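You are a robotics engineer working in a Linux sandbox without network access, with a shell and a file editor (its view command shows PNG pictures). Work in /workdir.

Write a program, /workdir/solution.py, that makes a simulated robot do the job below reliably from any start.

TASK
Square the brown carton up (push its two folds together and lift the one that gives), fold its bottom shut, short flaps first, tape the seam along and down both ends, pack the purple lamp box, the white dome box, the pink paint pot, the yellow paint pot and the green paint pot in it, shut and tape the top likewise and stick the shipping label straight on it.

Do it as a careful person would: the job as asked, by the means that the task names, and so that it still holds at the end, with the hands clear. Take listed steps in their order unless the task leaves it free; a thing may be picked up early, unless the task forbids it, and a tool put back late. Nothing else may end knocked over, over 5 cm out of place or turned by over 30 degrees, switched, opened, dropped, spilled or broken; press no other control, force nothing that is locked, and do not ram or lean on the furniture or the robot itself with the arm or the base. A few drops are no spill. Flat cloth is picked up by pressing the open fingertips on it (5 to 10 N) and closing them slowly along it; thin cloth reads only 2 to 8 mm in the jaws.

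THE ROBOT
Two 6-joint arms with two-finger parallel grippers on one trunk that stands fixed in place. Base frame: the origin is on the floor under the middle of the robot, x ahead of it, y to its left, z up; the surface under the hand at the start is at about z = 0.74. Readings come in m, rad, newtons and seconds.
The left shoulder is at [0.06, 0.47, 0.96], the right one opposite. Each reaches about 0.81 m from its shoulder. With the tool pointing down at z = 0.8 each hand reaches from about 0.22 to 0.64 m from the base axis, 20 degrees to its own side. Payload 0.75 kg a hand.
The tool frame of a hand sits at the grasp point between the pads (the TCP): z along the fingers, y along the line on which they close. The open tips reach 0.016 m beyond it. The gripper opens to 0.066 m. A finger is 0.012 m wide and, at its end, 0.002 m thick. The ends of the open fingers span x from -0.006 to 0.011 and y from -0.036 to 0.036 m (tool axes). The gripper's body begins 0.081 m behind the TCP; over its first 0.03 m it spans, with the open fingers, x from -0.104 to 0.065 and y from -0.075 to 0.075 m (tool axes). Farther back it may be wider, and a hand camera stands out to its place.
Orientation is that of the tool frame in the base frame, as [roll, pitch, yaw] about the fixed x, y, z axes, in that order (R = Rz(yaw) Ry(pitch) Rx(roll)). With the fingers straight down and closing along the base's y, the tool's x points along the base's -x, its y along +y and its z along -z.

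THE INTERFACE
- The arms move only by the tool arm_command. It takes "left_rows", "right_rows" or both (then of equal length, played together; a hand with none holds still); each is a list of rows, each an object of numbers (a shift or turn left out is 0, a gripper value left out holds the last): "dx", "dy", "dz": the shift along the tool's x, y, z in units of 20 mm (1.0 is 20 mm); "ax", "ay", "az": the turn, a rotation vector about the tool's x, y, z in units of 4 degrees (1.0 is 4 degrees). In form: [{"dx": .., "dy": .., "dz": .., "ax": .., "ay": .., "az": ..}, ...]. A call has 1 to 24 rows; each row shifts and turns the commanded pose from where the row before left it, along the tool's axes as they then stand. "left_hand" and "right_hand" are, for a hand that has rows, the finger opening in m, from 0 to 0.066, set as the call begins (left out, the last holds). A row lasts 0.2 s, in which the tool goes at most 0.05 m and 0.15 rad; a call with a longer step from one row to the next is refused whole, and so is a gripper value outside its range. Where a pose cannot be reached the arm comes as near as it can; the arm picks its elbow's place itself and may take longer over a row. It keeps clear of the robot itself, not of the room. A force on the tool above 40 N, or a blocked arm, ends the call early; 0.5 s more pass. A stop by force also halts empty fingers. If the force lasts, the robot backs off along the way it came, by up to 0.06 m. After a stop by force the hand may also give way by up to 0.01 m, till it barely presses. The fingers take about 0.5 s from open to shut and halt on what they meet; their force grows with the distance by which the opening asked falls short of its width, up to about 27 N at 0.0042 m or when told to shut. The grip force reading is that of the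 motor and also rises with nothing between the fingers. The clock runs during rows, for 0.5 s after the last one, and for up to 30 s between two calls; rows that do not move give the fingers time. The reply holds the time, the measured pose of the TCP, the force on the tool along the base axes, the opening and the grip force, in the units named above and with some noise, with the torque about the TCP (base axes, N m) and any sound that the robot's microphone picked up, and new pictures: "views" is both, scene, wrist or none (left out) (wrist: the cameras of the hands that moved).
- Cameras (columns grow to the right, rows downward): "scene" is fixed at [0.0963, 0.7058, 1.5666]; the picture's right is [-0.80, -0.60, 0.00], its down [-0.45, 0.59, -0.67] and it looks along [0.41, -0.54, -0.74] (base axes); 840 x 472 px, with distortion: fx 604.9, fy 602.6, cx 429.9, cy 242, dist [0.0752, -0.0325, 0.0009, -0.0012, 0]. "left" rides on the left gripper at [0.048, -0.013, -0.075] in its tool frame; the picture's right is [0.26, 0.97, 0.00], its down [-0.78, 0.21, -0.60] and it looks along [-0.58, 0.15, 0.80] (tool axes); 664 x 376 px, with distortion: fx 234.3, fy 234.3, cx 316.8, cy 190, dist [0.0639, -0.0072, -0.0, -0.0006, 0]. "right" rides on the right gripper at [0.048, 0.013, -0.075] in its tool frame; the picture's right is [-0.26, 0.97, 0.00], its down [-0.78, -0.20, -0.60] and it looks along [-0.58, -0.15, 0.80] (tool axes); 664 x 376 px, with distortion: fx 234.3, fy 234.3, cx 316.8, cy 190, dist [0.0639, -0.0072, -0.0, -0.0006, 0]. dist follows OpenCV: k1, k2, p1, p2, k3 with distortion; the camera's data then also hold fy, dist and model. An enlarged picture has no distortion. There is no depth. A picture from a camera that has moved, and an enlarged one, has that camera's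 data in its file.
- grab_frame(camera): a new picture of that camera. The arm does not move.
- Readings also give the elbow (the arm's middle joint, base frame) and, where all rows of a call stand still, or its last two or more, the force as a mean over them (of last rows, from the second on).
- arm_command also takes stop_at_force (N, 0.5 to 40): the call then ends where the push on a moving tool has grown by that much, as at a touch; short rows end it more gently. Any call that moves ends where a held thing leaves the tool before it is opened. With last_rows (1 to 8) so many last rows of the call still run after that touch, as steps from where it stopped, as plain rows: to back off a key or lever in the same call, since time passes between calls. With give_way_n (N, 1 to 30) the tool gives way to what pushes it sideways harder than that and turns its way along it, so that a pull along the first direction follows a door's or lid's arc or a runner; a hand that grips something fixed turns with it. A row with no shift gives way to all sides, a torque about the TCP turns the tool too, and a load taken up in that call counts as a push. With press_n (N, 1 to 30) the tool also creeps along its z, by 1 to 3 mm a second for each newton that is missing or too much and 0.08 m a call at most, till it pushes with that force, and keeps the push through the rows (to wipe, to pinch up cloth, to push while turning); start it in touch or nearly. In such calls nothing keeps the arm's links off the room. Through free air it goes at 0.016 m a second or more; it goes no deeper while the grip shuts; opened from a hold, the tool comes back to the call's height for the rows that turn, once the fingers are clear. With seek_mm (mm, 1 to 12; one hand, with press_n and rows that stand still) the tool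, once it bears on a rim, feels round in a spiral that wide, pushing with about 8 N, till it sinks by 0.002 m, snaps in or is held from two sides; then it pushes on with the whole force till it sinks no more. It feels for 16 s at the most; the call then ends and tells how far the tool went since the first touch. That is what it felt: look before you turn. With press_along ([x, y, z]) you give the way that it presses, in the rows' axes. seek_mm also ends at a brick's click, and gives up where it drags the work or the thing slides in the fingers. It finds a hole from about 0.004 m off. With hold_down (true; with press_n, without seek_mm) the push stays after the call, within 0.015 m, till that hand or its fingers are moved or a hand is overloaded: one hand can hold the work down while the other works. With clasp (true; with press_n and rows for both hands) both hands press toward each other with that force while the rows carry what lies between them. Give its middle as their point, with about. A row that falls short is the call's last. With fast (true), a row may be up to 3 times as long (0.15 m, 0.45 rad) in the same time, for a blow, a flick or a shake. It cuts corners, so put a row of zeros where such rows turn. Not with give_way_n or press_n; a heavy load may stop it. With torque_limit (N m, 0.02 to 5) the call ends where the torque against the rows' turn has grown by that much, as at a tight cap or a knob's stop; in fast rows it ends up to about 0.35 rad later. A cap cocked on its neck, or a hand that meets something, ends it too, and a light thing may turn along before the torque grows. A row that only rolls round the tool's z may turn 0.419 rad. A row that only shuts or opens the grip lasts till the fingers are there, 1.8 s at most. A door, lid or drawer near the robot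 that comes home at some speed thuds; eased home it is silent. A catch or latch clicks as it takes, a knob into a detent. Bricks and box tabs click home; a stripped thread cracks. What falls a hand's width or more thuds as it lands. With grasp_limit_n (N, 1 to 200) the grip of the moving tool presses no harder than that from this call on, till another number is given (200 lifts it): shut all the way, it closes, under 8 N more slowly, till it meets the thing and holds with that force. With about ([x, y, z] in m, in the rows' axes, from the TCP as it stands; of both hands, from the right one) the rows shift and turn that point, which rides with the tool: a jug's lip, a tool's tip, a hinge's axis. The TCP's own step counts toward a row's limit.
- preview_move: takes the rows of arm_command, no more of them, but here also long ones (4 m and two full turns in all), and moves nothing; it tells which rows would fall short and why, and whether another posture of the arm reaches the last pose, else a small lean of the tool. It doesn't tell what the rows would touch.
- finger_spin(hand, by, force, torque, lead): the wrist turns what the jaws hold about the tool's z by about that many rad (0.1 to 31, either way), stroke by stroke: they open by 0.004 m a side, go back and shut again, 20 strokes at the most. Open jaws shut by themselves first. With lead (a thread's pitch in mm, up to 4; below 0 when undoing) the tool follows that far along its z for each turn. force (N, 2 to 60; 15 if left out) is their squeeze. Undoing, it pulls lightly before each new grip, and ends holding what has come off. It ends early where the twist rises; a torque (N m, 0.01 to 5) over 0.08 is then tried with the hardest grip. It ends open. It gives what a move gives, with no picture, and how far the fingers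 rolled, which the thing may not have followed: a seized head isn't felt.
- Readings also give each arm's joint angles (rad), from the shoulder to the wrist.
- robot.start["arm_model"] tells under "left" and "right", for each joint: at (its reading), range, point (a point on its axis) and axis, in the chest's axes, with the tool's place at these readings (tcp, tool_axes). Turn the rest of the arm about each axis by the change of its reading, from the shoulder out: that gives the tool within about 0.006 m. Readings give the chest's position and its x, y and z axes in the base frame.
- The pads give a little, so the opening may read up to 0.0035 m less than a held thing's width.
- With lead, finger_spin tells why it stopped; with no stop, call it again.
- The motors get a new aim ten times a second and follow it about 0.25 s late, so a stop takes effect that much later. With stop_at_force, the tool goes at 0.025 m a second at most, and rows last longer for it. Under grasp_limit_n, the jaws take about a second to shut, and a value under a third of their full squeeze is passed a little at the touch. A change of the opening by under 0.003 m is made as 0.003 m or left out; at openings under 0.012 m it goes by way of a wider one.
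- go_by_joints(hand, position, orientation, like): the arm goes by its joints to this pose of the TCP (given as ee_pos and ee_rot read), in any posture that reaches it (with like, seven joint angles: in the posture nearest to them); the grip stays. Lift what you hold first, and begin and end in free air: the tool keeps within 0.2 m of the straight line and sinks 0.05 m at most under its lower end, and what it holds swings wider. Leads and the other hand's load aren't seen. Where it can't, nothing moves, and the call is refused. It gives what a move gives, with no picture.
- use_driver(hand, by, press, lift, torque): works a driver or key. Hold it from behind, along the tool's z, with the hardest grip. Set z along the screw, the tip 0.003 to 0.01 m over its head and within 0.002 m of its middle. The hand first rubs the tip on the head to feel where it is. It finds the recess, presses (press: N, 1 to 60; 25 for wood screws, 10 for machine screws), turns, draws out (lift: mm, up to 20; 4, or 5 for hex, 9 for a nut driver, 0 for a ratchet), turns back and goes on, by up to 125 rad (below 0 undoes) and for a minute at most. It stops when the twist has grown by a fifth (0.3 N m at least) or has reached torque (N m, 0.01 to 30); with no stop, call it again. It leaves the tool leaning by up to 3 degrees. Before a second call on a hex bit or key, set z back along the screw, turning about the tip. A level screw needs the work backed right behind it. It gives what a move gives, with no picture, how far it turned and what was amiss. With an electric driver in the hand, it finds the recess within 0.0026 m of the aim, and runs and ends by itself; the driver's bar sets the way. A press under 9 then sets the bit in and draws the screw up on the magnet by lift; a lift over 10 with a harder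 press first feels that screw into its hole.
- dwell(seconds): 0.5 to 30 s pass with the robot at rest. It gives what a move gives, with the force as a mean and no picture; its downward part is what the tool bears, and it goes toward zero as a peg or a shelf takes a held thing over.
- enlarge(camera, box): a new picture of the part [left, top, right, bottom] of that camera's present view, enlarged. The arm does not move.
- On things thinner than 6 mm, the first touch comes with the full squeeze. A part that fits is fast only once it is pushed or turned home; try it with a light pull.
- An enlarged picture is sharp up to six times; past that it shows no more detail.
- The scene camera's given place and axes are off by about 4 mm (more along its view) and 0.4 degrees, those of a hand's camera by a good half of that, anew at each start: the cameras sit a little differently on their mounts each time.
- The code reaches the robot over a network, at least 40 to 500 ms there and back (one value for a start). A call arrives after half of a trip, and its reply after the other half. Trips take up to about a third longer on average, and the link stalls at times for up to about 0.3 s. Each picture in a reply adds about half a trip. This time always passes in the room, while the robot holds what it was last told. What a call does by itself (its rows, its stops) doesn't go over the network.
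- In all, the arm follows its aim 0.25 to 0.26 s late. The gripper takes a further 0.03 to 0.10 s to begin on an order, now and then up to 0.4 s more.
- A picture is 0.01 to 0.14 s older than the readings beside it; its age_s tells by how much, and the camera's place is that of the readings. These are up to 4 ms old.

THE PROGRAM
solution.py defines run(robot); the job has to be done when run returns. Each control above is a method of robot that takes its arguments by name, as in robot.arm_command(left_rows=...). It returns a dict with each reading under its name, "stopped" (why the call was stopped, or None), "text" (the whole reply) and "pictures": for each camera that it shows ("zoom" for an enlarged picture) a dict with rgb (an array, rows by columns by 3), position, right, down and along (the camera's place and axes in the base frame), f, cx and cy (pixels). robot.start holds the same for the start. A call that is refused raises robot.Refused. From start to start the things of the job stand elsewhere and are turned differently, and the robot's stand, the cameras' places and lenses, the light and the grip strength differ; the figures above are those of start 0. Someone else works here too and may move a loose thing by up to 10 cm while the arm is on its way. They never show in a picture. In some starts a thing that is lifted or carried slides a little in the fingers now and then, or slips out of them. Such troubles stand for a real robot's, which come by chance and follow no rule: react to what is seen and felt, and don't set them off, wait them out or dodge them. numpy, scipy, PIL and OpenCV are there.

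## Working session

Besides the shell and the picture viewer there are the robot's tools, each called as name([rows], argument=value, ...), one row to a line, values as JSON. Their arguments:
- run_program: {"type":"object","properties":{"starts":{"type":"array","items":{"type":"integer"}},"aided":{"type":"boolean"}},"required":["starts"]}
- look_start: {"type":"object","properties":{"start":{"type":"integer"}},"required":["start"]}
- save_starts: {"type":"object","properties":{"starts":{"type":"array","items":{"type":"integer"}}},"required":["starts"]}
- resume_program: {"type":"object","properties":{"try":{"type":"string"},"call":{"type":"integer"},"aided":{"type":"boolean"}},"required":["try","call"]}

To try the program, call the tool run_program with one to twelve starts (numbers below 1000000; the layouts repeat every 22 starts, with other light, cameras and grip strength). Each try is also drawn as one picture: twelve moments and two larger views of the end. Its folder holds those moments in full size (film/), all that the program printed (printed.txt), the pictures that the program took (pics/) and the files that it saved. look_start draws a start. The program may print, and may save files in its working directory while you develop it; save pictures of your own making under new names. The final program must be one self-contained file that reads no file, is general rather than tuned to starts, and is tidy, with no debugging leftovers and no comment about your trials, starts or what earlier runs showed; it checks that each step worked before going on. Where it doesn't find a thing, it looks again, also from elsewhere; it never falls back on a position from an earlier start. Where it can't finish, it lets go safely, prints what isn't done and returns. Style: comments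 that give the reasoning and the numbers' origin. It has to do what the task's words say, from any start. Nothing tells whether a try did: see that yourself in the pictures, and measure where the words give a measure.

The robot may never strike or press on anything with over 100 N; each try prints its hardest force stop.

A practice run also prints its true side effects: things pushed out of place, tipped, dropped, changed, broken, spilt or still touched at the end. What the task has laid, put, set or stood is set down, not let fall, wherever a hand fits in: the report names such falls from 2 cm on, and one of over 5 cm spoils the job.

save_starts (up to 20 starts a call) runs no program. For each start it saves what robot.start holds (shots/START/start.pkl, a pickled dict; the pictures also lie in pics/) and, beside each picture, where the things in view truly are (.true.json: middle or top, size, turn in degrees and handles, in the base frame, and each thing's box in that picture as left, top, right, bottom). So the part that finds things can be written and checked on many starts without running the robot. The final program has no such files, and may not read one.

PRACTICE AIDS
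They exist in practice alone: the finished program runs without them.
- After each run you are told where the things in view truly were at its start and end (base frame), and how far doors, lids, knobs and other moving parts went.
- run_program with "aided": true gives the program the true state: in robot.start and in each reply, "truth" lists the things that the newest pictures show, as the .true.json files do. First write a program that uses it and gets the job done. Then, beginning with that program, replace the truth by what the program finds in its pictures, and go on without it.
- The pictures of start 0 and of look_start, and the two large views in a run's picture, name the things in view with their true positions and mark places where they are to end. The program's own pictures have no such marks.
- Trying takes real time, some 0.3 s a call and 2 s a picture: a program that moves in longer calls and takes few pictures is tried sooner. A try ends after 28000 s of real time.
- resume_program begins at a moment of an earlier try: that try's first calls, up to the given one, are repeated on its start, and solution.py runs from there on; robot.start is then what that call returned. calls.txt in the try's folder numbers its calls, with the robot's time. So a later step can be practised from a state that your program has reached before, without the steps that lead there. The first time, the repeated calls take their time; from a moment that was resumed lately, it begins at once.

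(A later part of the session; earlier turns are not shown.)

View /workdir/v/m1.png

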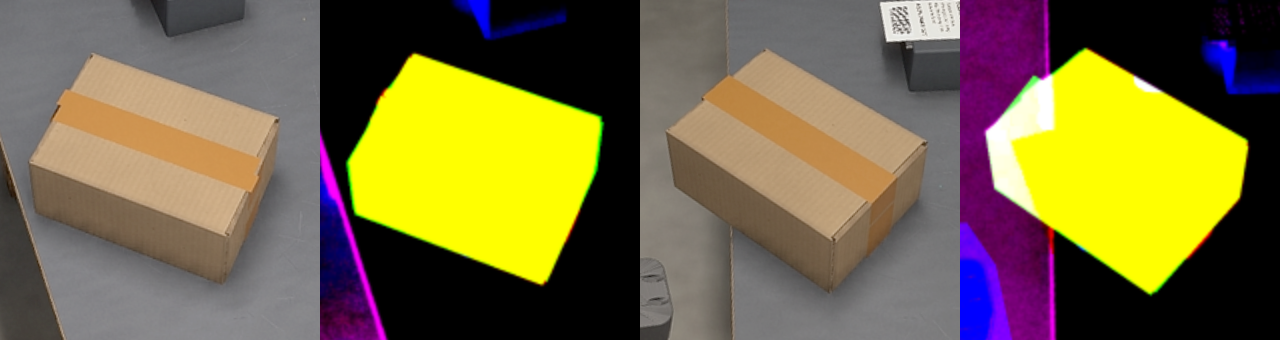

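```bash
cd /workdir && cat src/l_tape.py && ls runs | tail -30
```

```text
# ------------------------------------------------------------------- taping

# Parts of the gun's outline that the right camera sees while holding it: the handle's end and sides and
# the hub's rim, each with the width over which it is sampled, and its weight.
HUB = circle(35, 9.3, 26, 35.5, np.arange(110, 251, 8))
GUN_MARKS = [(np.array([(-0.151, y, 0.016, -1, 0, 0, 0) for y in np.linspace(-0.024, -0.011, 6)]), 0.004, 1),
             (np.array([(x, y, 0.014, 0, k, 0, 0) for x in (-0.14, -0.12, -0.1) for y, k in ((-0.0285, -1), (-0.006, 1))]), 0.002, 0.5),
             (HUB, 0.0015, 1)]
RIM = vec(0.140, -0.062, -0.029)         # where the roller's rim meets the table as the gun is rolled up
# A stop is the roller's x and z over the deck, the gun's pitch, and the push along x and z. The first one is
# off the far wall, as low as the roll stays clear of the table; the tape's free end hangs 15 mm lower still.
START = (-0.158, -0.036, -152, 0, 0)


class Taping(Folding):

    def gun_on_deck(self, x, z, pitch):
        """The gun's pose with its roller's axis at x, z of the deck and its nose `pitch` degrees up."""
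        R = turn(Y, pitch) @ np.c_[-X, Z, Y]
        return self.carton.deck * Pose(np.stack(np.broadcast_arrays(x, 0 * x, z), -1) - R @ ROLLER, R)

    def gun_track(self, stops, q):
        """Joint angles that lead the roller from stop to stop, and the push at each."""
        stops, track = np.array(stops, float), []
        fine = np.concatenate([stops[:1]] + [
            np.linspace(a, b, int(np.max(np.abs(b - a)[:3] / (0.012, 0.012, 5))) + 2)[1:] for a, b in zip(stops, stops[1:])])
        for x, z, pitch in fine[:, :3]:
            q = self.right.solve(self.gun_on_deck(x, z, pitch) * self.gun_held.inv(), q)
            track.append(q)
        return np.array(track), fine[:, 3:] @ self.carton.deck.R.T[[0, 2]]

    def gun_sweep(self, stops, q):
        return self.sweep("right", self.gun_track(stops, q)[0][::-3], 0.022, placed(self.gun_held, GUN))

    def pry(self):
        """How many degrees the gun is levered round between the pads, which forces them apart. They are 12.5 mm wide."""
        opening = self.opening("right")
        self.handle_width = min(self.handle_width, opening)
        angle = np.degrees(np.arccos(self.handle_width / np.hypot(opening, 0.0125)) - np.arctan2(0.0125, opening))
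        return angle if angle > 2.5 else 0.0

    def roll(self, stops, speed=0.03):
        """Lead the roller on through stops. Tells where it then is on the deck."""
        track, pushes = self.gun_track([self.stop] + stops, self.right.q)
        self.heard, self.stop = "", stops[-1]
        self.move(right=[self.right.pressing(q, push, self.gun_held(ROLLER)) for q, push in zip(track, pushes)][1:],
                  speed=speed, spin=15, hold=1)
        roll(self, np.round(self.stop, 3))
        self.holds("right", "gun")
        # The near wall levers the gun's nose down in the jaws; the top and the far wall lever it up.
        if any(self.stop[3:]):
            self.levered = -1 if self.stop[3] < 0 else 1
        self.hold_gun(self.gun_seat * Pose().turned(Z, self.levered * self.pry(), GUN_PINCH))
        return (self.carton.deck.inv() * self.at("right") * self.gun_held)(ROLLER)

    def hold_gun(self, pose):
        self.gun_held = pose
        self.right.load, self.right.weight = placed(pose, GUN), (4.3, pose((0.015, -0.003, -0.002)))

    def see_gun(self):
        """Find how the gun has drooped and slid in the jaws, by its red hub and the far end of its handle."""
        self.holds("right", "gun")
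        view = self.look("right")
        droop, slide, aside, sense = grid(np.arange(-12, 48), np.arange(-7, 8) * 0.002, np.arange(-2, 3) * 0.0015, [-1, 1])
        seats = GUN_GRIP.inv() * Pose(np.outer(slide, X)).turned(Y, droop, GUN_PINCH)
        poses = seats * Pose().turned(Z, sense * self.pry(), GUN_PINCH)
        image, seen = likeness(view, "gun"), self.at("right") * poses * Pose(np.outer(aside, Y))
        fits = sum(weight * contrast(view, [image], outline, seen, width) for outline, width, weight in GUN_MARKS)
        best = fits.argmax()
        log("see gun", round(fits[best], 2), droop[best], slide[best], aside[best], sense[best] * self.pry())
        # A true fit scores about 2, a false one up to 0.7.
        if fits[best] > 0.9:
            self.gun_seat, self.levered = seats[best], sense[best]
            self.hold_gun(poses[best])
        self.held("right", "gun", "seen")

    def plan_gun(self, gun, without=()):
        """The posture over the lying gun, and the hand's poses on it and as it is rolled up on edge.

        Lifted flat, the gun would twist in all but the strongest grip; so its roller stays on the table meanwhile."""
        # The wrist stays bent upward, as in taping. For that the forearm's roll has to be off its stop, so the fingers come aslant.
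        slant, swing = grid(np.arange(0, 26), np.arange(0.3, -1.3, -0.15))
        # The shoulder cannot lift the gun further out than 0.55 m, so it is drawn in meanwhile.
        draw, grip = np.clip(np.linalg.norm((gun.p - SHOULDER["right"])[:2]) - 0.5, 0, 0.08), self.gun_held.inv()
        on = gun * Pose().turned(X, slant, GUN_PINCH) * grip
        rolled = [gun * Pose(np.outer((angle / 70) ** 2, -X * draw)) * Pose().turned(X, angle, RIM).turned(Y, angle ** 2 / 330, RIM)
                  .turned(Z, swing * (angle - slant), RIM) * grip for angle in np.maximum(slant, np.c_[[0, 25, 40, 55, 70]])]
        steps, room = stack([on * Pose(-Z * 0.08), on, *rolled, rolled[-1].shifted(Z * 0.05)]), self.obstacles("right", ["gun", *without])[1:]
        bare, laden = (self.gaps("right", room, 0.04, load) for load in ((), placed(self.gun_held, GUN)))

        def cost(q, k):
            return np.where(q[:, 4] < 0, crowding(bare(q)) + (k > 2 and crowding(laden(q), -0.01)), np.inf)
        i, track, _ = best_track(self.right, steps, cost, slant + 2 * abs(swing))
        log("gun", slant[i], swing[i], round(_, 1), track[1], track[-1])
        return track, [steps[i, k] for k in range(1, len(track))]

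    def take_gun(self):
        arm, planned, self.gun_held = self.right, self.things["gun"], GUN_GRIP.inv()
        track, way = self.plan_gun(planned)
        self.go("right", track[0], 0.05)
        take = self.see_thing("gun", "right") * way[0]
        # The fingers come down well behind the roll, and from there its hub shows just how far to go on.
        back = planned.R @ (-0.008 * X)
        self.move(right=[take.shifted(back) * Pose(-Z * 0.05), take.shifted(back)], speed=0.08)
        self.settle("right")
        view, shifts = self.look("right"), np.stack(grid(np.arange(-16, 17) * 0.0005, np.arange(-8, 9) * 0.001, [0]), -1)
        fits = contrast(view, [likeness(view, "gun")], HUB, self.things["gun"] * Pose(shifts), 0.001)
        log("hub", fits.max(), shifts[fits.argmax()])
        if fits.max() < 0.25:
            raise Trouble("the gun was moved")
        gun = self.things["gun"] * Pose(shifts[fits.argmax()])
        way = [gun * planned.inv() * pose for pose in way]
        self.move(right=way[0], speed=0.03)
        self.settle("right")
        self.grip("right", 0.0)
        self.move(right=way[1], speed=0.02)
        self.holds("right", "gun")
        self.held("right", "gun", "gripped")
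        self.taken = (self.things.pop("gun"), track[0], track[1])
        if not self.gun_home or (self.gun_home.gap(gun)[0] > 0.04 and "gun" not in self.fallen):
            self.gun_home = gun
        arm.carried, arm.trim = "gun", np.zeros(6)
        self.gun_seat, self.levered, self.handle_width = self.gun_held, -1, 0.0222
        self.hold_gun(self.gun_seat)
        self.move(right=way[2:], speed=0.06, spin=25)

    def put_gun_back(self):
        arm = self.right
        self.see_gun()
        self.go("right", self.plan_gun(self.gun_home)[0][-1])
        self.holds("right", "gun")
        # Once the table bears its roller, a gun that was levered round squares itself in the jaws again.
        self.hold_gun(self.gun_seat)
        way = self.plan_gun(self.gun_home)[1]
        self.move(right=way[-2:0:-1], speed=0.06, spin=25)
        self.held("right", "gun", "down")
        arm.unload()
        self.things["gun"], self.gun_held = self.gun_home, GUN_GRIP.inv()
        self.move(right=way[0], speed=0.02, widths={"right": self.opening("right") + 0.008})
        self.grip("right", 0.05)
        self.move(right=way[0] * Pose(-Z * 0.07), speed=0.08)

    def start_strip(self):
        """Press the roller on the far wall till the tape is heard to run off. Tells the wall's place and the push."""
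        self.stop = START
        self.save("pre")
        self.roll([START])
        for k, force in enumerate((5, 7, 9, 11)):
            x = self.roll([(-0.136, START[1] + 0.002 * k + dz, START[2], force, 0) for dz in (0, 0.004)])[0]
            if "rip" in self.heard:
                return np.clip(x, -0.142, -0.13), force
        self.roll([START])
        raise Trouble("the tape does not take")

    def run_tape(self, stops, speed=0.03):
        """Roll on with the tape stuck down. It tears where the roller goes far without pressing it on."""
        place = self.roll(stops, speed)
        if "snap" in self.heard:
            raise Trouble("the tape tore")
        return place

    def lay_tail(self, z):
        """Take the roller round the near corner and down the wall. Tells the place that it was last aimed at."""
        # It has to come at the wall below the corner, or it rides up over it.
        high = self.run_tape([(0.128, z + 0.002, -62, 0, 0), (0.146, 0.008, -42, 0, 0), (0.148, -0.014, -27, 0, 0)])[2] + 0.014
        x, z = 0.139, -0.014 - np.clip(high, -0.006, 0.015)
        self.save("air")
        # The hand has to stay above the platform, so the wall has a long lever on the gun, and a weak grip gives way.
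        # It grows firmer as it does so: the hand turns on after the gun until the push holds.
        for _ in range(9):
            before = x, self.pry()
            x = np.clip(self.run_tape([(x, z, -27, -6, 0)])[0], 0.126, 0.155)
            if abs(x - before[0]) < 0.003 and self.pry() - before[1] < 1.5:
                break
        self.run_tape([(x, z - 0.016, -27, -6, 0)])
        self.run_tape([(x, -0.046, -27, -6, 0)])
        return x, -0.046

    def cut_strip(self, x, z):
        """Tip the gun forward on the near wall till its blade is heard to part the tape."""
        for force in (3.5, 6):
            for pitch in (44, 52, 58, 64):
                a = np.radians(pitch)
                self.roll([(x + max(0, 0.025 * np.sin(a) - 0.011 * np.cos(a) - 0.012), z, -pitch, -force, 0)])
                if "snap" in self.heard:
                    self.roll([(x + 0.035, z + 0.01, -pitch, 0, 0)])
                    return
            self.roll([(x, z, -27, -6, 0)])
        raise Trouble("the tape was not cut")

    def lay_strip(self):
        """Lay one strip from down the far end, along the seam, to down the near end, and cut it."""
        middle = (-0.03, 0.012, -90, 0, 0)
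        first = [START, (-0.136, -0.007, -157, 0, 0), (-0.124, 0.02, -130, 0, 0), (-0.105, 0.012, -105, 0, 0), middle]
        second = [middle, (0.116, 0.012, -76, 0, 0), (0.146, 0.008, -42, 0, 0),
                  (0.136, -0.014, -27, 0, 0), (0.136, -0.046, -27, 0, 0), (0.15, -0.046, -60, 0, 0)]
        q = min(postures("right", self.gun_on_deck(np.array(START[0]), *START[1:3]) * GUN_GRIP), key=lambda q: q[4])
        self.hold_down("left", [(x, 0, 0) for x in (0.05, 0.065, 0.08, 0.095)], OPEN, 18, self.gun_sweep(first, q), 0.075)
        self.note("hold")
        self.take_gun()
        self.go("right", self.gun_track([START], q)[0][0])
        self.see_gun()
        if self.gun_seat.gap(GUN_GRIP.inv())[1] > 10:
            raise Trouble("the gun has twisted in the jaws")
        self.move(right=self.gun_track(first + second, q)[0][0], speed=0.05)
        x, force = self.start_strip()
        self.run_tape([(x, -0.007, -157, force, 0), (x, 0.008, -145, 5, 0)])
        self.run_tape([(x + 0.012, 0.021, -128, 0, 0), (x + 0.028, 0.019, -108, 0, 0)])
        z = np.clip(self.run_tape([(x + 0.034, 0.012, -98, 0, -10)])[2], 0.008, 0.014)
        self.run_tape([(-0.06, z, -90, 0, -10), (-0.03, z, -90, 0, -10)], 0.04)
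        # The strip holds the flaps by now, so the left hand can step aside and only keep the carton from sliding.
        self.let_go("left")
        self.hold_down("left", [(x, y, 0) for x in (0.02, 0.05, 0.08) for y in (-0.052, -0.064)], 0.0, 16,
                       self.gun_sweep(second, self.right.q), 0.03, loose=False)
        self.note("hold2")
        self.save("hop")
        self.run_tape([(0.03, z, -86, 0, -10), (0.07, z, -82, 0, -10)], 0.04)
        self.run_tape([(0.116, z, -76, 0, -9)], 0.04)
        self.cut_strip(*self.lay_tail(z))
        self.move(right=self.right.aim.shifted(Z * 0.07), speed=0.08)
        self.let_go("left")
        self.park("left")
        self.put_gun_back()

    def tape(self):
        flaps = [(wall, self.carton.end_up) for wall in LONG_WALLS]
        try:
            self.plan_gun(self.things["gun"])
        except NoRoom:                # goods may stand in the way of the hand
            self.clear(WORK_SPACE + self.sweep("right", self.plan_gun(self.things["gun"], ITEMS)[0], 0.05, placed(self.gun_held, GUN)))
            self.park("right")
        try:
            self.lay_strip()
        except Trouble:
            self.carton = self.carton.folded(dict.fromkeys(flaps, 53))
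            raise
        self.carton = self.carton.folded(dict.fromkeys(flaps, 80))            # to be seen
        self.park("right")
        self.see_carton()
        if min(self.long_flaps()) < 72:
            raise Trouble("the tape does not hold the flaps")
        self.carton = self.carton.folded(dict.fromkeys(flaps, 90))
        self.carton.opened = SQUARE
095_start26
095_start27
095_start28
095_start32
095_start33
095_start34
095_start37
095_start38
095_start39
096_start23
097_start23
098_start23
099_start37
099_start40
099_start41
099_start44
099_start46
099_start51
100_start43
100_start45
100_start47
100_start48
100_start49
100_start50
100_start52
100_start53
100_start54
100_start55
100_start57
100_start58
```

```bash
cd /workdir && cat src/b_rig.py && cat dev/dv.py && cat dev/s.sh dev/r.sh
```

```text
# ------------------------------------------------------------------ motion

# A moving joint trails its aim by its friction, and sags under its load; both were measured from
# the readings of slow moves (degrees, and degrees per N m of weight's torque).
FRICTION = np.radians(vec(0.20, 0.65, 0.35, 0.20, 0.27, 0.20))
FRICTION_BY_LOAD = np.radians(vec(0, 0.075, 0.03, 0, 0, 0))
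SAG = np.radians(vec(0, 0.21, 0.07, 0.3, 0.3, 0))
GIVE = np.radians(vec(0.3, 0.21, 0.09, 0.3, 0.3, 4.5))       # how far a joint yields to 1 N m from outside
OPEN = 0.066
TIP = vec(0.0045, 0, 0.016)       # midway between the fingertips, in the tool's frame
DOWN = axes_zy(-Z, Y)


class Arm:
    """One arm. Poses and joint angles here are the true ones: the readings plus `offset`."""

    def __init__(self, hand):
        self.hand = hand
        self.offset = np.zeros(6)     # true joint angles less their readings
        self.mount = Pose()           # the hand camera's true place, in its given frame
        self.q = None                 # joint angles last aimed at
        self.drive = np.zeros(6)      # which way each joint was last driven, from -1 to 1
        self.trim = np.zeros(6)       # further lead, learnt from the readings while settling
        self.sent = None              # the pose that the robot holds as its command
        self.width = OPEN
        self.unload()

    def unload(self):
        self.carried = None           # the name of what it carries
        self.load = []                # the boxes of that, in the tool's frame
        self.weight = (0.0, TIP)      # its weight (N), and where that acts

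    @property
    def aim(self):
        return forward(self.hand, self.q)

    def slack(self, q):
        """How far (rad) the joints are from their stops; a straight elbow counts as a stop."""
        read = q - self.offset
        return min(np.min(read - JOINT_MIN), np.min(JOINT_MAX - read), read[2] - 0.25)

    def bend(self, q):
        return q[4] - self.offset[4]

    def solve(self, pose, near=None):
        q = nearest_posture(self.hand, pose, self.q if near is None else near)
        if q is None or self.slack(q) < 0.02:
            raise Trouble(f"the {self.hand} hand cannot reach {np.round(pose.p, 3)}")
        return q

    def pressing(self, q, force, point=TIP):
        """The angles to aim at so that, held at q by what it touches, the tool exerts this force."""
        return q + GIVE * force_torque(self.hand, q, force, point)

    def command(self, q):
        """The pose to command so that the arm comes to the joint angles q."""
        # A joint's lead swings over within a tenth of a degree of travel the other way.
        self.drive = np.clip(self.drive + (q - self.q) / np.radians(0.1), -1, 1)
        self.q = q
        own, carried = gravity_torque(self.hand, q), force_torque(self.hand, q, -Z * self.weight[0], self.weight[1])
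        lead = self.drive * (FRICTION + FRICTION_BY_LOAD * np.abs(own + carried)) - SAG * own - GIVE * carried + self.trim
        read = np.clip(q - self.offset + lead, JOINT_MIN + 0.005, JOINT_MAX - 0.005)
        read[2] = max(read[2], 0.21)
        return as_read(self.hand, read)

    def row(self, q):
        """The row of arm_command that leads on to q (its units are 20 mm and 4 degrees)."""
        target = self.command(q)
        # A swing of the lead can overrun a row's limit (50 mm, 8.6 degrees); the next row makes it up.
        excess = max(np.array(self.sent.gap(target)) / (0.049, 8.4))
        if excess > 1:
            target = self.sent.toward(target, 1 / excess)
        step, self.sent = self.sent.inv() * target, target
        values = np.r_[step.p / 0.02, np.degrees(rotvec(step.R)) / 4]
        return dict(zip(("dx", "dy", "dz", "ax", "ay", "az"), map(float, values)))


class Rig:
    """Both arms and the cameras, with the errors of their readings taken out."""

    def __init__(self, robot):
        self.robot = robot
        self.arms = {hand: Arm(hand) for hand in HANDS}
        self.left, self.right = self.arms["left"], self.arms["right"]
        self.scene = View(robot.start["pictures"]["scene"])
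        self.scene_fix = Pose()       # the scene camera's true place, in its given frame
        self.reply = robot.start
        self.heard = ""               # the sounds since this was last emptied
        for arm in self.arms.values():
            arm.q = self.joints(arm.hand)
            arm.width = self.reply[arm.hand + "_width"]

    def call(self, name, **arguments):
        try:
            reply = getattr(self.robot, name)(**arguments)
        except self.robot.Refused as refusal:
            raise NoWay(f"the robot refused a call ({refusal})") from None
        if "left_ee_pos" in reply:
            self.reply = reply
        self.heard += "".join(line for line in reply.get("text", "").splitlines() if line.startswith("heard"))
        return reply

    def read_joints(self, hand):
        return np.array(self.reply[hand + "_joint angles"], float)[[0, 1, 3, 4, 5, 6]]

    def joints(self, hand):
        return self.read_joints(hand) + self.arms[hand].offset

    def at(self, hand):
        """Where the tool truly is."""
        return forward(hand, self.joints(hand))

    def opening(self, hand):
        return self.reply[hand + "_width"]

    def jump(self, hand, q):
        """Go by joints. This also makes the robot's command known exactly, which rows never do."""
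        arm = self.arms[hand]
        before, target = arm.q, arm.command(q)
        try:
            reply = self.call("go_by_joints", hand=hand, position=target.p.tolist(), like=np.insert(q - arm.offset, 2, 0.0).tolist(),
                              orientation=Rotation.from_matrix(target.R).as_euler("xyz").tolist())
        except NoWay:
            arm.q = before
            raise
        arm.sent = target
        return reply

    def play(self, tracks, widths=None, **arguments):
        """Run lists of joint angles, one entry to a row of 0.2 s, for one hand or both."""
        for hand, track in tracks.items():
            arm = self.arms[hand]
            arguments[hand + "_rows"] = [arm.row(q) for q in track]
            if widths and widths.get(hand) is not None:
                arm.width = arguments[hand + "_hand"] = float(widths[hand])
        reply = self.call("arm_command", **arguments)
        if reply["stopped"] or "out of reach" in reply["text"]:
            self.after_stop(reply)
        return reply

    def after_stop(self, reply):
        """A stop leaves both hands commanded to wherever they are, also one that was only pressing on something."""
        for hand, arm in self.arms.items():
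            arm.q, arm.trim = self.joints(hand), np.zeros(6)
            self.jump(hand, arm.q)
        raise Trouble(f"a move was stopped ({reply['stopped'] or 'out of reach'})")

    def travel(self, hand, way, **options):
        """Go through postures by the joints. Rows cannot pass a straight wrist, so go_by_joints does that part."""
        arm = self.arms[hand]
        for q in way:
            if arm.bend(arm.q) * arm.bend(q) > 0:
                self.move(**{hand: q}, **options)
            else:
                self.jump(hand, q)

    def move(self, left=None, right=None, speed=0.15, spin=35, hold=0, widths=None, by_joints=False, **options):
        """Take the hands through poses, in step with each other, easing in and out.

        speed is in m/s and spin in degrees/s. Between poses the tool goes straight, or with
        by_joints the joints do; then joint angles may be given in place of poses."""
        ways = {hand: way if isinstance(way, list) else [way]
                for hand, way in zip(HANDS, (left, right)) if way is not None}
        legs = max([len(way) for way in ways.values()], default=1)
        for hand in widths or {}:
            ways.setdefault(hand, [self.arms[hand].q])
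        fine = {hand: self.trace(hand, way + way[-1:] * (legs - len(way)), by_joints) for hand, way in ways.items()}
        # The time for each fine step is set by whichever hand, or joint, needs longest for it.
        steps = np.full(len(next(iter(fine.values()))) - 1, 1e-6)
        for hand, track in fine.items():
            poses = [forward(hand, q) for q in track]
            gaps = np.array([a.gap(b) for a, b in zip(poses, poses[1:])])
            swing = np.degrees(np.abs(np.diff(track, axis=0)).max(1))
            steps = np.max([steps, gaps[:, 0] / speed, gaps[:, 1] / spin, swing / (1.5 * spin)], axis=0)
        clock = np.r_[0, np.cumsum(steps)]
        # An abrupt start or stop makes the soft joints overshoot, and a load slip. The arms stop after each call.
        ramp = 1 + int(max(self.arms[hand].weight[0] for hand in ways))
        calls = int(np.ceil(clock[-1] / 0.2 / (22 - ramp)))
        rising = np.arange(1, np.ceil(clock[-1] / 0.2 / calls) + ramp + 1) / (ramp + 1)
        pace = np.minimum(1, np.minimum(rising, rising[::-1]))
        for k in range(calls):
            last = k == calls - 1
            times = (k + np.r_[np.cumsum(pace) / pace.sum(), np.ones(hold * last)]) / calls * clock[-1]
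            reply = self.play({hand: np.array([np.interp(times, clock, joint) for joint in track.T]).T for hand, track in fine.items()},
                              widths, **(options if last else {}))
        return reply

    def trace(self, hand, way, by_joints, pieces=16):
        """Joint angles in fine steps along a way, from the present aim on."""
        arm = self.arms[hand]
        track = [arm.q]
        for goal in way:
            begin = track[-1]
            shares = np.arange(1, pieces + 1) / pieces
            if by_joints or not isinstance(goal, Pose):
                end = arm.solve(goal, begin) if isinstance(goal, Pose) else goal
                track += [begin + (end - begin) * t for t in shares]
                continue
            for t in shares:
                track.append(arm.solve(forward(hand, begin).toward(goal, t), track[-1]))
                if np.abs(track[-1] - track[-2]).max() > 1.2:
                    raise Trouble(f"the {hand} wrist would have to flip on its way")
        return np.array(track)

    def grip(self, hand, width, **options):
        self.play({hand: [self.arms[hand].q] * 3}, {hand: width}, **options)
        return self.opening(hand)

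    def look(self, camera, around=None):
        """A new picture; with points `around`, the scene camera's is enlarged to just hold them."""
        if around is None:
            return self.view(camera, self.call("grab_frame", camera=camera)["pictures"][camera])
        uv = self.scene.project(around, self.scene.given * self.scene_fix)
        box = np.r_[np.maximum(uv.min(0), 0), np.minimum(uv.max(0), self.scene.size - 1)]
        return self.view(camera, self.call("enlarge", camera=camera, box=[int(v) for v in box])["pictures"]["zoom"])

    def view(self, camera, picture):
        """A picture just taken, with the true place of its camera and the arms as they stand in it."""
        view = View(picture)
        view.camera, view.read = camera, {hand: self.read_joints(hand) for hand in HANDS}
        view.opening = {hand: self.opening(hand) for hand in HANDS}
        if camera != "scene":
            view.given = as_read(camera, view.read[camera]).inv() * view.given
        self.place(view)
        return view

    def place(self, view):
        arm = self.arms.get(view.camera)
        view.pose = forward(arm.hand, view.read[arm.hand] + arm.offset) * view.given * arm.mount if arm else view.given * self.scene_fix
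# development helpers: loads the source parts into one namespace
import glob, os, pickle, builtins, time, json
for _f in sorted(glob.glob('/workdir/src/*.py')): exec(compile(open(_f).read(),_f,'exec'))
np.set_printoptions(precision=4,suppress=True,linewidth=200)
def log(*a):
    with open('log.txt','a') as f: builtins.print(*a,file=f)
SHORT={'brown carton':'C'}
class DevRig(Job):
    T={}
    def __init__(s,robot,state=None):
        s.T={}; s.n=0; s.track=[]
        for t in robot.start.get('truth') or []: s.T[t['name']]=t
        if state:
            st=pickle.load(open(state,'rb')); s.blank(); s.__dict__.update(st); s.robot=robot; SHOULDER.update(st.get('shoulder',{}))
            for a in s.arms.values():
                for k,v in Arm(a.hand).__dict__.items(): a.__dict__.setdefault(k,v)
            if isinstance(s.packed,list): s.packed={n:s.carton.deck.inv()*s.things.pop(n) for n in s.packed}
            if 'backdrop' not in st and hasattr(robot,'arm_command'): old_backdrop(s,os.path.dirname(state))
            if 'edge' not in st: s.bound_table(); s.set_bias()
        else: Job.__init__(s,robot)
    def set_bias(s):
        if 'brown carton' in s.T: s.bias=(s.carton.slabs()[0].pose.p-s.T['brown carton']['centre'])*[1,1,0]
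    def call(s,name,**a):
        r=Rig.call(s,name,**a); s.n+=1
        for t in r.get('truth') or []: t['n']=s.n; s.T[t['name']]=t
        if 'left_ee_pos' in r:
            with open('rec.pkl','ab') as f: pickle.dump([(h,None,s.read_joints(h),s.arms[h].q-s.arms[h].offset,s.arms[h].drive,s.arms[h].weight,r[h+'_force'],r[h+'_wrist_torque'],s.n) for h in HANDS if s.arms[h].sent is not None],f)
            extra=[l for l in r['text'].split('\n') if not l.startswith(('stops so far','left_','right_','clock','chest','left joints','right joints'))]
            if extra or r['stopped']: log('   call',s.n,r['stopped'],extra)
        return r
    def save(s,name):
        d={k:v for k,v in s.__dict__.items() if k not in('robot','views','track')}; d['shoulder']=dict(SHOULDER); d['reply']={k:v for k,v in s.reply.items() if k!='pictures'}
        pickle.dump(d,open(f'c{s.n}.pkl','wb')); log('SAVED',name,'after call',s.n)
    def rep(s,tag='',hands=HANDS):
        o=f"[{tag}] n={s.n} t={s.reply['clock']}"
        for h in hands:
            p=s.at(h); a=s.arms[h].aim
            o+=f"\n   {h[0]} p={np.round(p.p,3)} e={np.round((p.p-a.p)*1000).astype(int)} a={np.round(np.degrees(rotvec(p.R@a.R.T)),1)} F={np.round(s.reply[h+'_force']).astype(int)} w={s.reply[h+'_width']} eq={np.round(np.degrees(s.joints(h)-s.arms[h].q),1)} q={np.round(s.joints(h),2)}"
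        log(o)
    def car(s,tag=''):
        o=f'   CARTON {tag} n={s.n}:'
        t=s.T.get('brown carton')
        if t: o+=f"{'' if t.get('n')==s.n else ' (old)'} c={t['centre']} yaw={t['yaw']} tilt={t['tilt']}"
        for n,t in sorted(s.T.items(),key=lambda kv:kv[0].split()[-2:][::-1]+[kv[0]]):
            if 'now' in t and t.get('n')==s.n:
                w=n.split()[2:]; o+=f" {w[0][0].upper()}{w[1][0]}={t['now']:.0f}"
        log(o)
    def true_carton(s):
        t=s.T['brown carton']; P={k[13:]:v for k,v in s.T.items() if k.startswith('brown carton ') and 'pivot' in v}
        fresh={k:v for k,v in P.items() if v.get('n')==t.get('n')}
        x=rot_z(np.radians(t['yaw']+180))[:,0]
        z=[-np.array(v['axis']) if False else np.array(v['axis']) for k,v in fresh.items() if k.endswith('wall')]
        return t,fresh
def loadview(path):
    c=json.load(open(path.replace('.png','.json'))); c['rgb']=cv2.imread(path)[:,:,::-1].copy(); return c
def show(ims,cols=2,scale=1.0,out='/workdir/v/m1.png'):
    h=max(i.shape[0] for i in ims); w=max(i.shape[1] for i in ims); rows=(len(ims)+cols-1)//cols
    M=np.zeros((h*rows,w*cols,3),np.uint8)
    for k,i in enumerate(ims): M[k//cols*h:k//cols*h+i.shape[0],k%cols*w:k%cols*w+i.shape[1]]=i
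    cv2.imwrite(out,cv2.resize(M,None,fx=scale,fy=scale,interpolation=cv2.INTER_AREA)[:,:,::-1])
def dots(im,uv,col=(0,255,0),r=1):
    for p in uv:
        if np.all(np.abs(p)<3000): cv2.circle(im,(int(round(p[0]*4)),int(round(p[1]*4))),int(r*4),col,-1,cv2.LINE_AA,2)
    return im
def snap(g,c=(0.47,0.03,0.83),r=(0.2,0.27,0.12)): return g.look('scene',Slab(Pose(c),r).corners())
def gunlog(g,tag=''):
    t=g.T['red tape gun']; p=g.at('right').inv()
    c=p(t['centre']); h=p(t['handles'][0])
    log(f"   GUN {tag} n={g.n}/{t['n']} c={t['centre']} yaw={t['yaw']} tilt={t['tilt']} in tool: c={np.round(c*1000)} h={np.round(h*1000)} w={g.opening('right')} ff={g.reply['right_finger_force']} F={np.round(g.reply['right_force'],1)} T={g.reply['right_wrist_torque']}",[k for k in t if k not in('name','centre','size','yaw','tilt','foot_top_z','handles','n')])
TIPC=vec(0.0045,0,0.016)
def touch(point,R,push,opening=0.0,depth=0.0):
    "tool pose whose tip's foremost corner touches the plane through point (push = direction into it)"
    push=unit(push); back=0.0055*abs(R[:,0]@push)+(opening/2+0.002)*abs(R[:,1]@push)
    return Pose(np.array(point,float)+push*(depth-back)-R@TIPC,R)
def tcarton(g):
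    "centre frame of the tube from the truth: x along long wall, z toward top flaps"
    T={k[13:]:v for k,v in g.T.items() if k.startswith('brown carton ') and v.get('n')==g.n and 'pivot' in v}
    return T
def parts(g):
    for k,v in sorted(tcarton(g).items()): log('      ',k,v['centre'],v['axis'],v['now'])
def reach(hand,*poses):
    for P in poses: builtins.print(hand,np.round(P.p,3),np.round(P.R[:,2],2),[np.round(q,2) for q in postures(hand,P)])
def swing(hand,a,b,point,n=12,arc=0.0):
    "wrist joints go straight from a to b while the tool-fixed point goes straight"
    pa,pb=forward(hand,a)(point),forward(hand,b)(point); out=[]; q=a.copy()
    for t in np.arange(1,n+1)/n:
        q=np.r_[q[:3],(a+(b-a)*t)[3:]]; goal=pa+(pb-pa)*t+Z*arc*np.sin(np.pi*t)
        for _ in range(8):
            P,ax,pt=chain(hand,q); p=P(point); J=np.cross(ax[:3],p-pt[:3]).T
            q[:3]+=np.clip(np.linalg.solve(J,goal-p),-0.2,0.2)
        out.append(q.copy())
    return out

def settle(g,hand,n=2):
    arm=g.arms[hand]
    for _ in range(n):
        arm.trim=arm.trim+(arm.q-g.joints(hand))*0.9; g.play({hand:[arm.q]*2})
def drawshape(im,view,shape,k=0,col=(0,255,0)):
    E=[(a,b) for a in range(8) for b in range(a) if bin(a^b).count('1')==1]
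    for p,R,h in zip(shape.p[k],shape.R[k],shape.half):
        c=Slab(Pose(p,R),h).corners()
        for a,b in E:
            uv=view.project(np.linspace(c[a],c[b],6))
            if np.abs(uv).max()<999: cv2.polylines(im,[np.round(uv*4).astype(np.int32)],False,col,1,cv2.LINE_AA,2)
    return im
NAMES={'lamp':'purple lamp box','dome':'white dome box','pink':'pink paint pot','yellow':'yellow paint pot','green':'green paint pot','feeder':'label feeder','label':'shipping label'}
def things_from_truth(g):
    for k,n in list(NAMES.items())+[('gun',n) for n in g.T if 'tape gun' in n]:
        if n in g.T and k!='feeder': t=g.T[n]; g.things[k]=Pose(t['centre'],turn(Z,t['yaw']))
def carton_from_truth(g):
    "fits the carton's frame to the true places of its parts; flaps that are not listed keep their angle"
    n=max(v.get('n',0) for k,v in g.T.items() if k.startswith('brown carton'))
    P={k[13:]:v for k,v in g.T.items() if k.startswith('brown carton ') and 'pivot' in v and v.get('n',0)==n}
    C=Carton(Pose(),g.carton.opened,g.carton.flaps)
    for k,v in P.items():
        w=k.split()
        if w[1]=='wall': C.opened=v['now'] if w[0]!='back' else 180-v['now']
        else: C.flaps[w[0],1 if w[1]=='top' else -1]=v['now']
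    S={s.name:s for s in C.slabs()}; a=[]; b=[]
    for k,v in P.items():
        w=k.split(); e={'wall':0,'top':1,'bottom':-1}[w[1]]
        a.append(S[w[0],e].pose.p); b.append(v['centre'])
        if e: a.append(C.flap(w[0],e)[0].p); b.append(v['pivot'])
    if g.T['brown carton'].get('n',0)==n: a.append(S['front',0].pose.p); b.append(g.T['brown carton']['centre'])
    a,b=np.array(a),np.array(b); R=Rotation.align_vectors(b-b.mean(0),a-a.mean(0))[0].as_matrix()
    C.pose=Pose(b.mean(0)-R@a.mean(0),R); return C
def _see(g,*a,**k):
    g.carton=carton_from_truth(g); things_from_truth(g); m=g.carton.middle
    log('   truth carton',np.round(m.p,4),'x',np.round(m.R[:,0],3),'z',np.round(m.R[:,2],3),g.carton.opened)
def _saw(g,view,sil,c):
    free=[(w,c.end_up) for w in LONG_WALLS] if c.stands else []
    pickle.dump(([view],g.carton,free,c,g.T,g.n,[sil]),open(f'see{g.n:03d}.pkl','wb'))
    o=f'   SAW n={g.n} d={sil.disagreement(c):.3f} moved={g.carton.middle.gap(c.middle)[0]*1000:.0f} mid={np.round(c.middle.p,3)} open={c.opened:.1f} '+' '.join(f'{k[0][0]}{k[1]}={c.flaps[k]:.0f}' for k in free)
    try:
        t=carton_from_truth(g); b=getattr(g,'bias',np.zeros(3)); o+=f' | err={np.round((c.middle.p-t.middle.p-b)*1000,1)} {np.round(np.degrees(rotvec(c.pose.R@t.pose.R.T)),1)} true open={t.opened:.0f} '+' '.join(f'{t.flaps[k]:.0f}' for k in free)
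    except Exception as e: o+=' no truth'
    log(o)
def _sawt(g,name,seen):
    t=truth_of(g,name) if g.T else None; b=getattr(g,'bias',np.zeros(3))
    log('   SAW',name,g.n,seen and np.round((seen.p-g.things[name].p)*1000,1),'err',seen and t and (np.round((seen.p-t.p-b)*1000,1),round((seen.gap(t)[1]+2)%SYMMETRY[name]-2,1)))
DevRig.saw=_saw; DevRig.saw_thing=_sawt
def _note(g,tag): g.rep(tag); g.car()
DevRig.note=_note
def roll(g,tag):
    H=g.at('right')*g.gun_held; G=g.carton.deck.inv()*H; b=getattr(g,'bias',np.zeros(3))
    t=g.T['red tape gun']; c=H.inv()(t['centre']+b); d=H.inv()(t['handles'][0]+b)-c
    pry=np.degrees(np.arctan2(-d[1],-d[0]))-10.7; dr=np.degrees(np.arctan2(d[2],-d[0]))
    true=G*Pose(c,turn(Z,pry)@turn(Y,dr))
    log(f"  {np.round(np.array(tag)*[1000,1000,1,1,1]).astype(int)} n={g.n} roller={np.round(G(ROLLER)*1000).astype(int)} true={np.round(true(ROLLER)*1000).astype(int)} pitch={np.degrees(np.arctan2(G.R[2,0],-G.R[0,0])):.0f} pry={pry:.0f} dr={dr:.0f} c={np.round(c*1000).astype(int)} t6={g.bears('right')[5]:.2f} w={g.opening('right')*1000:.1f} ff={g.reply['right_finger_force']:.0f} C={np.round(np.array(g.T['brown carton']['centre'][:2])*1000).astype(int)}")
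def gq(g,x,z,pitch,ang=0,f=0,near=None):
    q=g.right.solve(g.gun_on_deck(np.array(x),z,pitch)*g.gun_held.inv(),near)
    return g.right.pressing(q,-f*(g.carton.deck.R@vec(np.sin(np.radians(ang)),0,np.cos(np.radians(ang)))),g.gun_held(ROLLER))
def rolls(g,stops,speed=0.03,spin=15,hold=1):
    stops=np.array([g.last_stop]+list(stops),float); out=[]; q=g.right.q
    for a,b in zip(stops,stops[1:]):
        n=int(np.max(np.abs(b-a)[:3]/(0.012,0.012,5)))+1
        for x,z,p,fx,fz in np.linspace(a,b,n+1)[1:]:
            q=g.right.solve(g.gun_on_deck(np.array(x),z,p)*g.gun_held.inv(),q)
            out.append(g.right.pressing(q,g.carton.deck.R@vec(fx,0,fz),g.gun_held(ROLLER)))
    g.last_stop=stops[-1]; g.move(right=out,speed=speed,spin=spin,hold=hold); roll(g,np.round(stops[-1],3))
    return (g.carton.deck.inv()*g.at('right')*g.gun_held)(ROLLER)
def gunsweep(g,stops):
    out=[]; q=g.right.q
    for x,z,p in stops:
        q=g.right.solve(g.gun_on_deck(np.array(x),z,p)*g.gun_held.inv(),q); s=Shape.arm('right',q,0.022,g.right.load)
        out+=[Slab(Pose(p,R),h) for p,R,h in zip(s.p[0],s.R[0],s.half)]
    return out

def guarded(f):
    import traceback
    def run(robot):
        try: f(robot)
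        except Exception: log(traceback.format_exc()); builtins.print('EXC',traceback.format_exc().splitlines()[-1])
    return run
def truth_of(g,k):
    t=g.T.get(NAMES.get(k,'red tape gun')); return t and Pose(t['centre'],turn(Z,t['yaw']))

def _sawr(g,name,seen):
    t=truth_of(g,name) if g.T else None; b=getattr(g,'bias',np.zeros(3)); last=g.things[name]
    if not seen or last.gap(seen)[0]>0.006 or (t and np.linalg.norm((t.p-last.p+b)[:2])>0.007):
        log('   ROUND',name,g.n,'moved',seen and np.round((seen.p-last.p)*1000),'true',t and np.round((t.p+b-last.p)*1000))
def _held(g,hand,name,tag):
    if name=='gun' and 'red tape gun' in g.T: return droop(g,tag)
    t=g.T.get(NAMES.get(name,'red tape gun')); b=getattr(g,'bias',np.zeros(3))
    if t: log(f"   HELD {name} {tag} n={g.n}/{t.get('n')} w={g.opening(hand)} in tool={np.round(g.at(hand).inv()(t['centre']+b)*1000)} tilt={t.get('tilt')} yaw={t['yaw']}"+(f" deck={np.round(g.carton.deck.inv()(t['centre']+b)*1000)}" if tag in('placed','laid','stuck') else ''))
def _trouble(g,e):
    import traceback
    log('TROUBLE',g.n,e,' '.join(f'{f.name}:{f.lineno}' for f in traceback.extract_tb(e.__traceback__)[1:])); g.note('trouble')
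    if getattr(g,'halt',False): raise RuntimeError(str(e))
DevRig.saw_round=_sawr; DevRig.held=_held; DevRig.trouble=_trouble
def work(g,first=0,last=99):
    for k,st in list(enumerate(g.steps()))[first:last]:
        g.k=k; t0=time.process_time(); log(f'=== {k} {st[1].__name__}',*st[2:],'n',g.n,'clock',g.reply['clock']); g.attempt(*st[1:])
        if k in getattr(g,'shoot',()):
            try: ends(g,str(k))
            except Exception as e: log('ends failed',repr(e))
    g.look_round(); g.save('end'); log('DONE',g.reply['clock'],'cpu',time.process_time())
def droop(g,tag=''):
    t=g.T['red tape gun']; p=(g.at('right')*GUN_GRIP.inv()).inv(); b=getattr(g,'bias',np.zeros(3))
    c=p(t['centre']+b); h=p(t['handles'][0]+b); d=h-c
    log(f"   DROOP {tag} n={g.n}/{t['n']} t={g.reply['clock']} {np.degrees(np.arctan2(d[2],-d[0])):.1f} yaw {np.degrees(np.arctan2(-d[1],-d[0])):.1f} c={np.round(c*1000)} h={np.round(h*1000)} tilt={t['tilt']} w={g.opening('right')} ff={g.reply['right_finger_force']} model={np.round(np.degrees(rotvec((GUN_GRIP*g.gun_held).R)),1)}")
def old_backdrop(g,d):
    st=d.split('start')[1]; d=[x for x in sorted(glob.glob(f'/workdir/runs/*_start{st}'))[::-1] if glob.glob(x+'/pics/00[56]_scene.png') and glob.glob(x+'/see02*.pkl')][0]
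    v=View(loadview(sorted(glob.glob(d+'/pics/00[56]_scene.png'))[0])); v.camera='scene'; g.place(v)
    keep=g.carton; g.carton=pickle.load(open(sorted(glob.glob(d+'/see02*.pkl'))[0],'rb'))[1]; g.paint_out(v); g.carton=keep
def _sawp(g,name,seen):
    t=truth_of(g,name) if g.T else None; b=getattr(g,'bias',np.zeros(3)); o=f'   PACKED {name} n={g.n} seen={bool(seen)} at={np.round(g.packed[name].p[:2]*1000)} jut={g.jut(name)*1000:.0f}'
    if t:
        try:
            d=carton_from_truth(g).deck.inv()*t; o+=f" true={np.round(d.p*1000)} ({g.T[NAMES[name]].get('n')}) tilt={g.T[NAMES[name]].get('tilt')}"
        except Exception: pass
    log(o)
DevRig.saw_packed=_sawp
def ends(g,tag=''):
    "a picture of the far end of the standing carton, with 10 mm marks down the wall"
    D=g.carton.deck; s=-1; hand='right'; target=D((s*0.124,0,-0.03)); Q=[]; C=[]
    for d,y,z,r in zip(*grid([0.13,0.16],[-0.05,0,0.05],[0.04,0.08,0.12],np.arange(-180,180,30))):
        for q in postures(hand,viewing(hand,D((s*(0.124+d),y,z)),target,r)):
            if g.right.slack(q)>0.1: Q.append(q); C.append(np.hypot(y,z+0.03)/d+d*2)
    Q=np.array(Q); q=Q[np.argmin(np.where(g.gaps(hand,g.obstacles(hand),OPEN)(Q)>0.015,C,9))]
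    g.go(hand,q,OPEN); v=g.look(hand); uv=v.project(target[None])[0]
    v=g.view(hand,g.call('enlarge',camera=hand,box=[int(max(uv[0]-90,0)),int(max(uv[1]-70,0)),int(min(uv[0]+90,663)),int(min(uv[1]+70,375))])['pictures']['zoom'])
    im=np.clip(255*(v.rgb/255)**0.55,0,255).astype(np.uint8).copy()
    for y in (-0.035,0.035): dots(im,v.project(D(np.array([(s*0.124,y,-k*0.01) for k in range(8)]))),r=2)
    g.park(hand); show([im],1,out=f'ends{tag}.png')
DevRig.bears=lambda g,hand:(g.joints(hand)-g.arms[hand].q)/GIVE
#!/bin/bash
# one-screen summary of runs: s.sh 070
cd /workdir; for R in runs/$1_*; do echo "## $R $(grep '^===' $R/log.txt | tail -1) $(grep '^DONE' $R/log.txt | cut -c1-22) $(grep '^label' $R/log.txt | sed 's/np.float64//g; s/array//g' | cut -c1-70)"; awk '/^===/{s=$2" "$3} /^TROUBLE|Error|^dv\./{print "   ["s"]",$0}' $R/log.txt | sed 's/np.float64//g' | cut -c1-${W:-170} | uniq | head -${N:-6}; done
#!/bin/bash
# r.sh RUN CALL FIRST [LAST] [HALT]: solution.py = resume script
cat > /workdir/solution.py <<F
import sys; sys.path.insert(0,'/workdir/dev')
from dv import *
@guarded
def run(robot):
    g=DevRig(robot,'/workdir/runs/$1/c$2.pkl'); g.halt=${5:-True}
    work(g,$3,${4:-99})
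F
```

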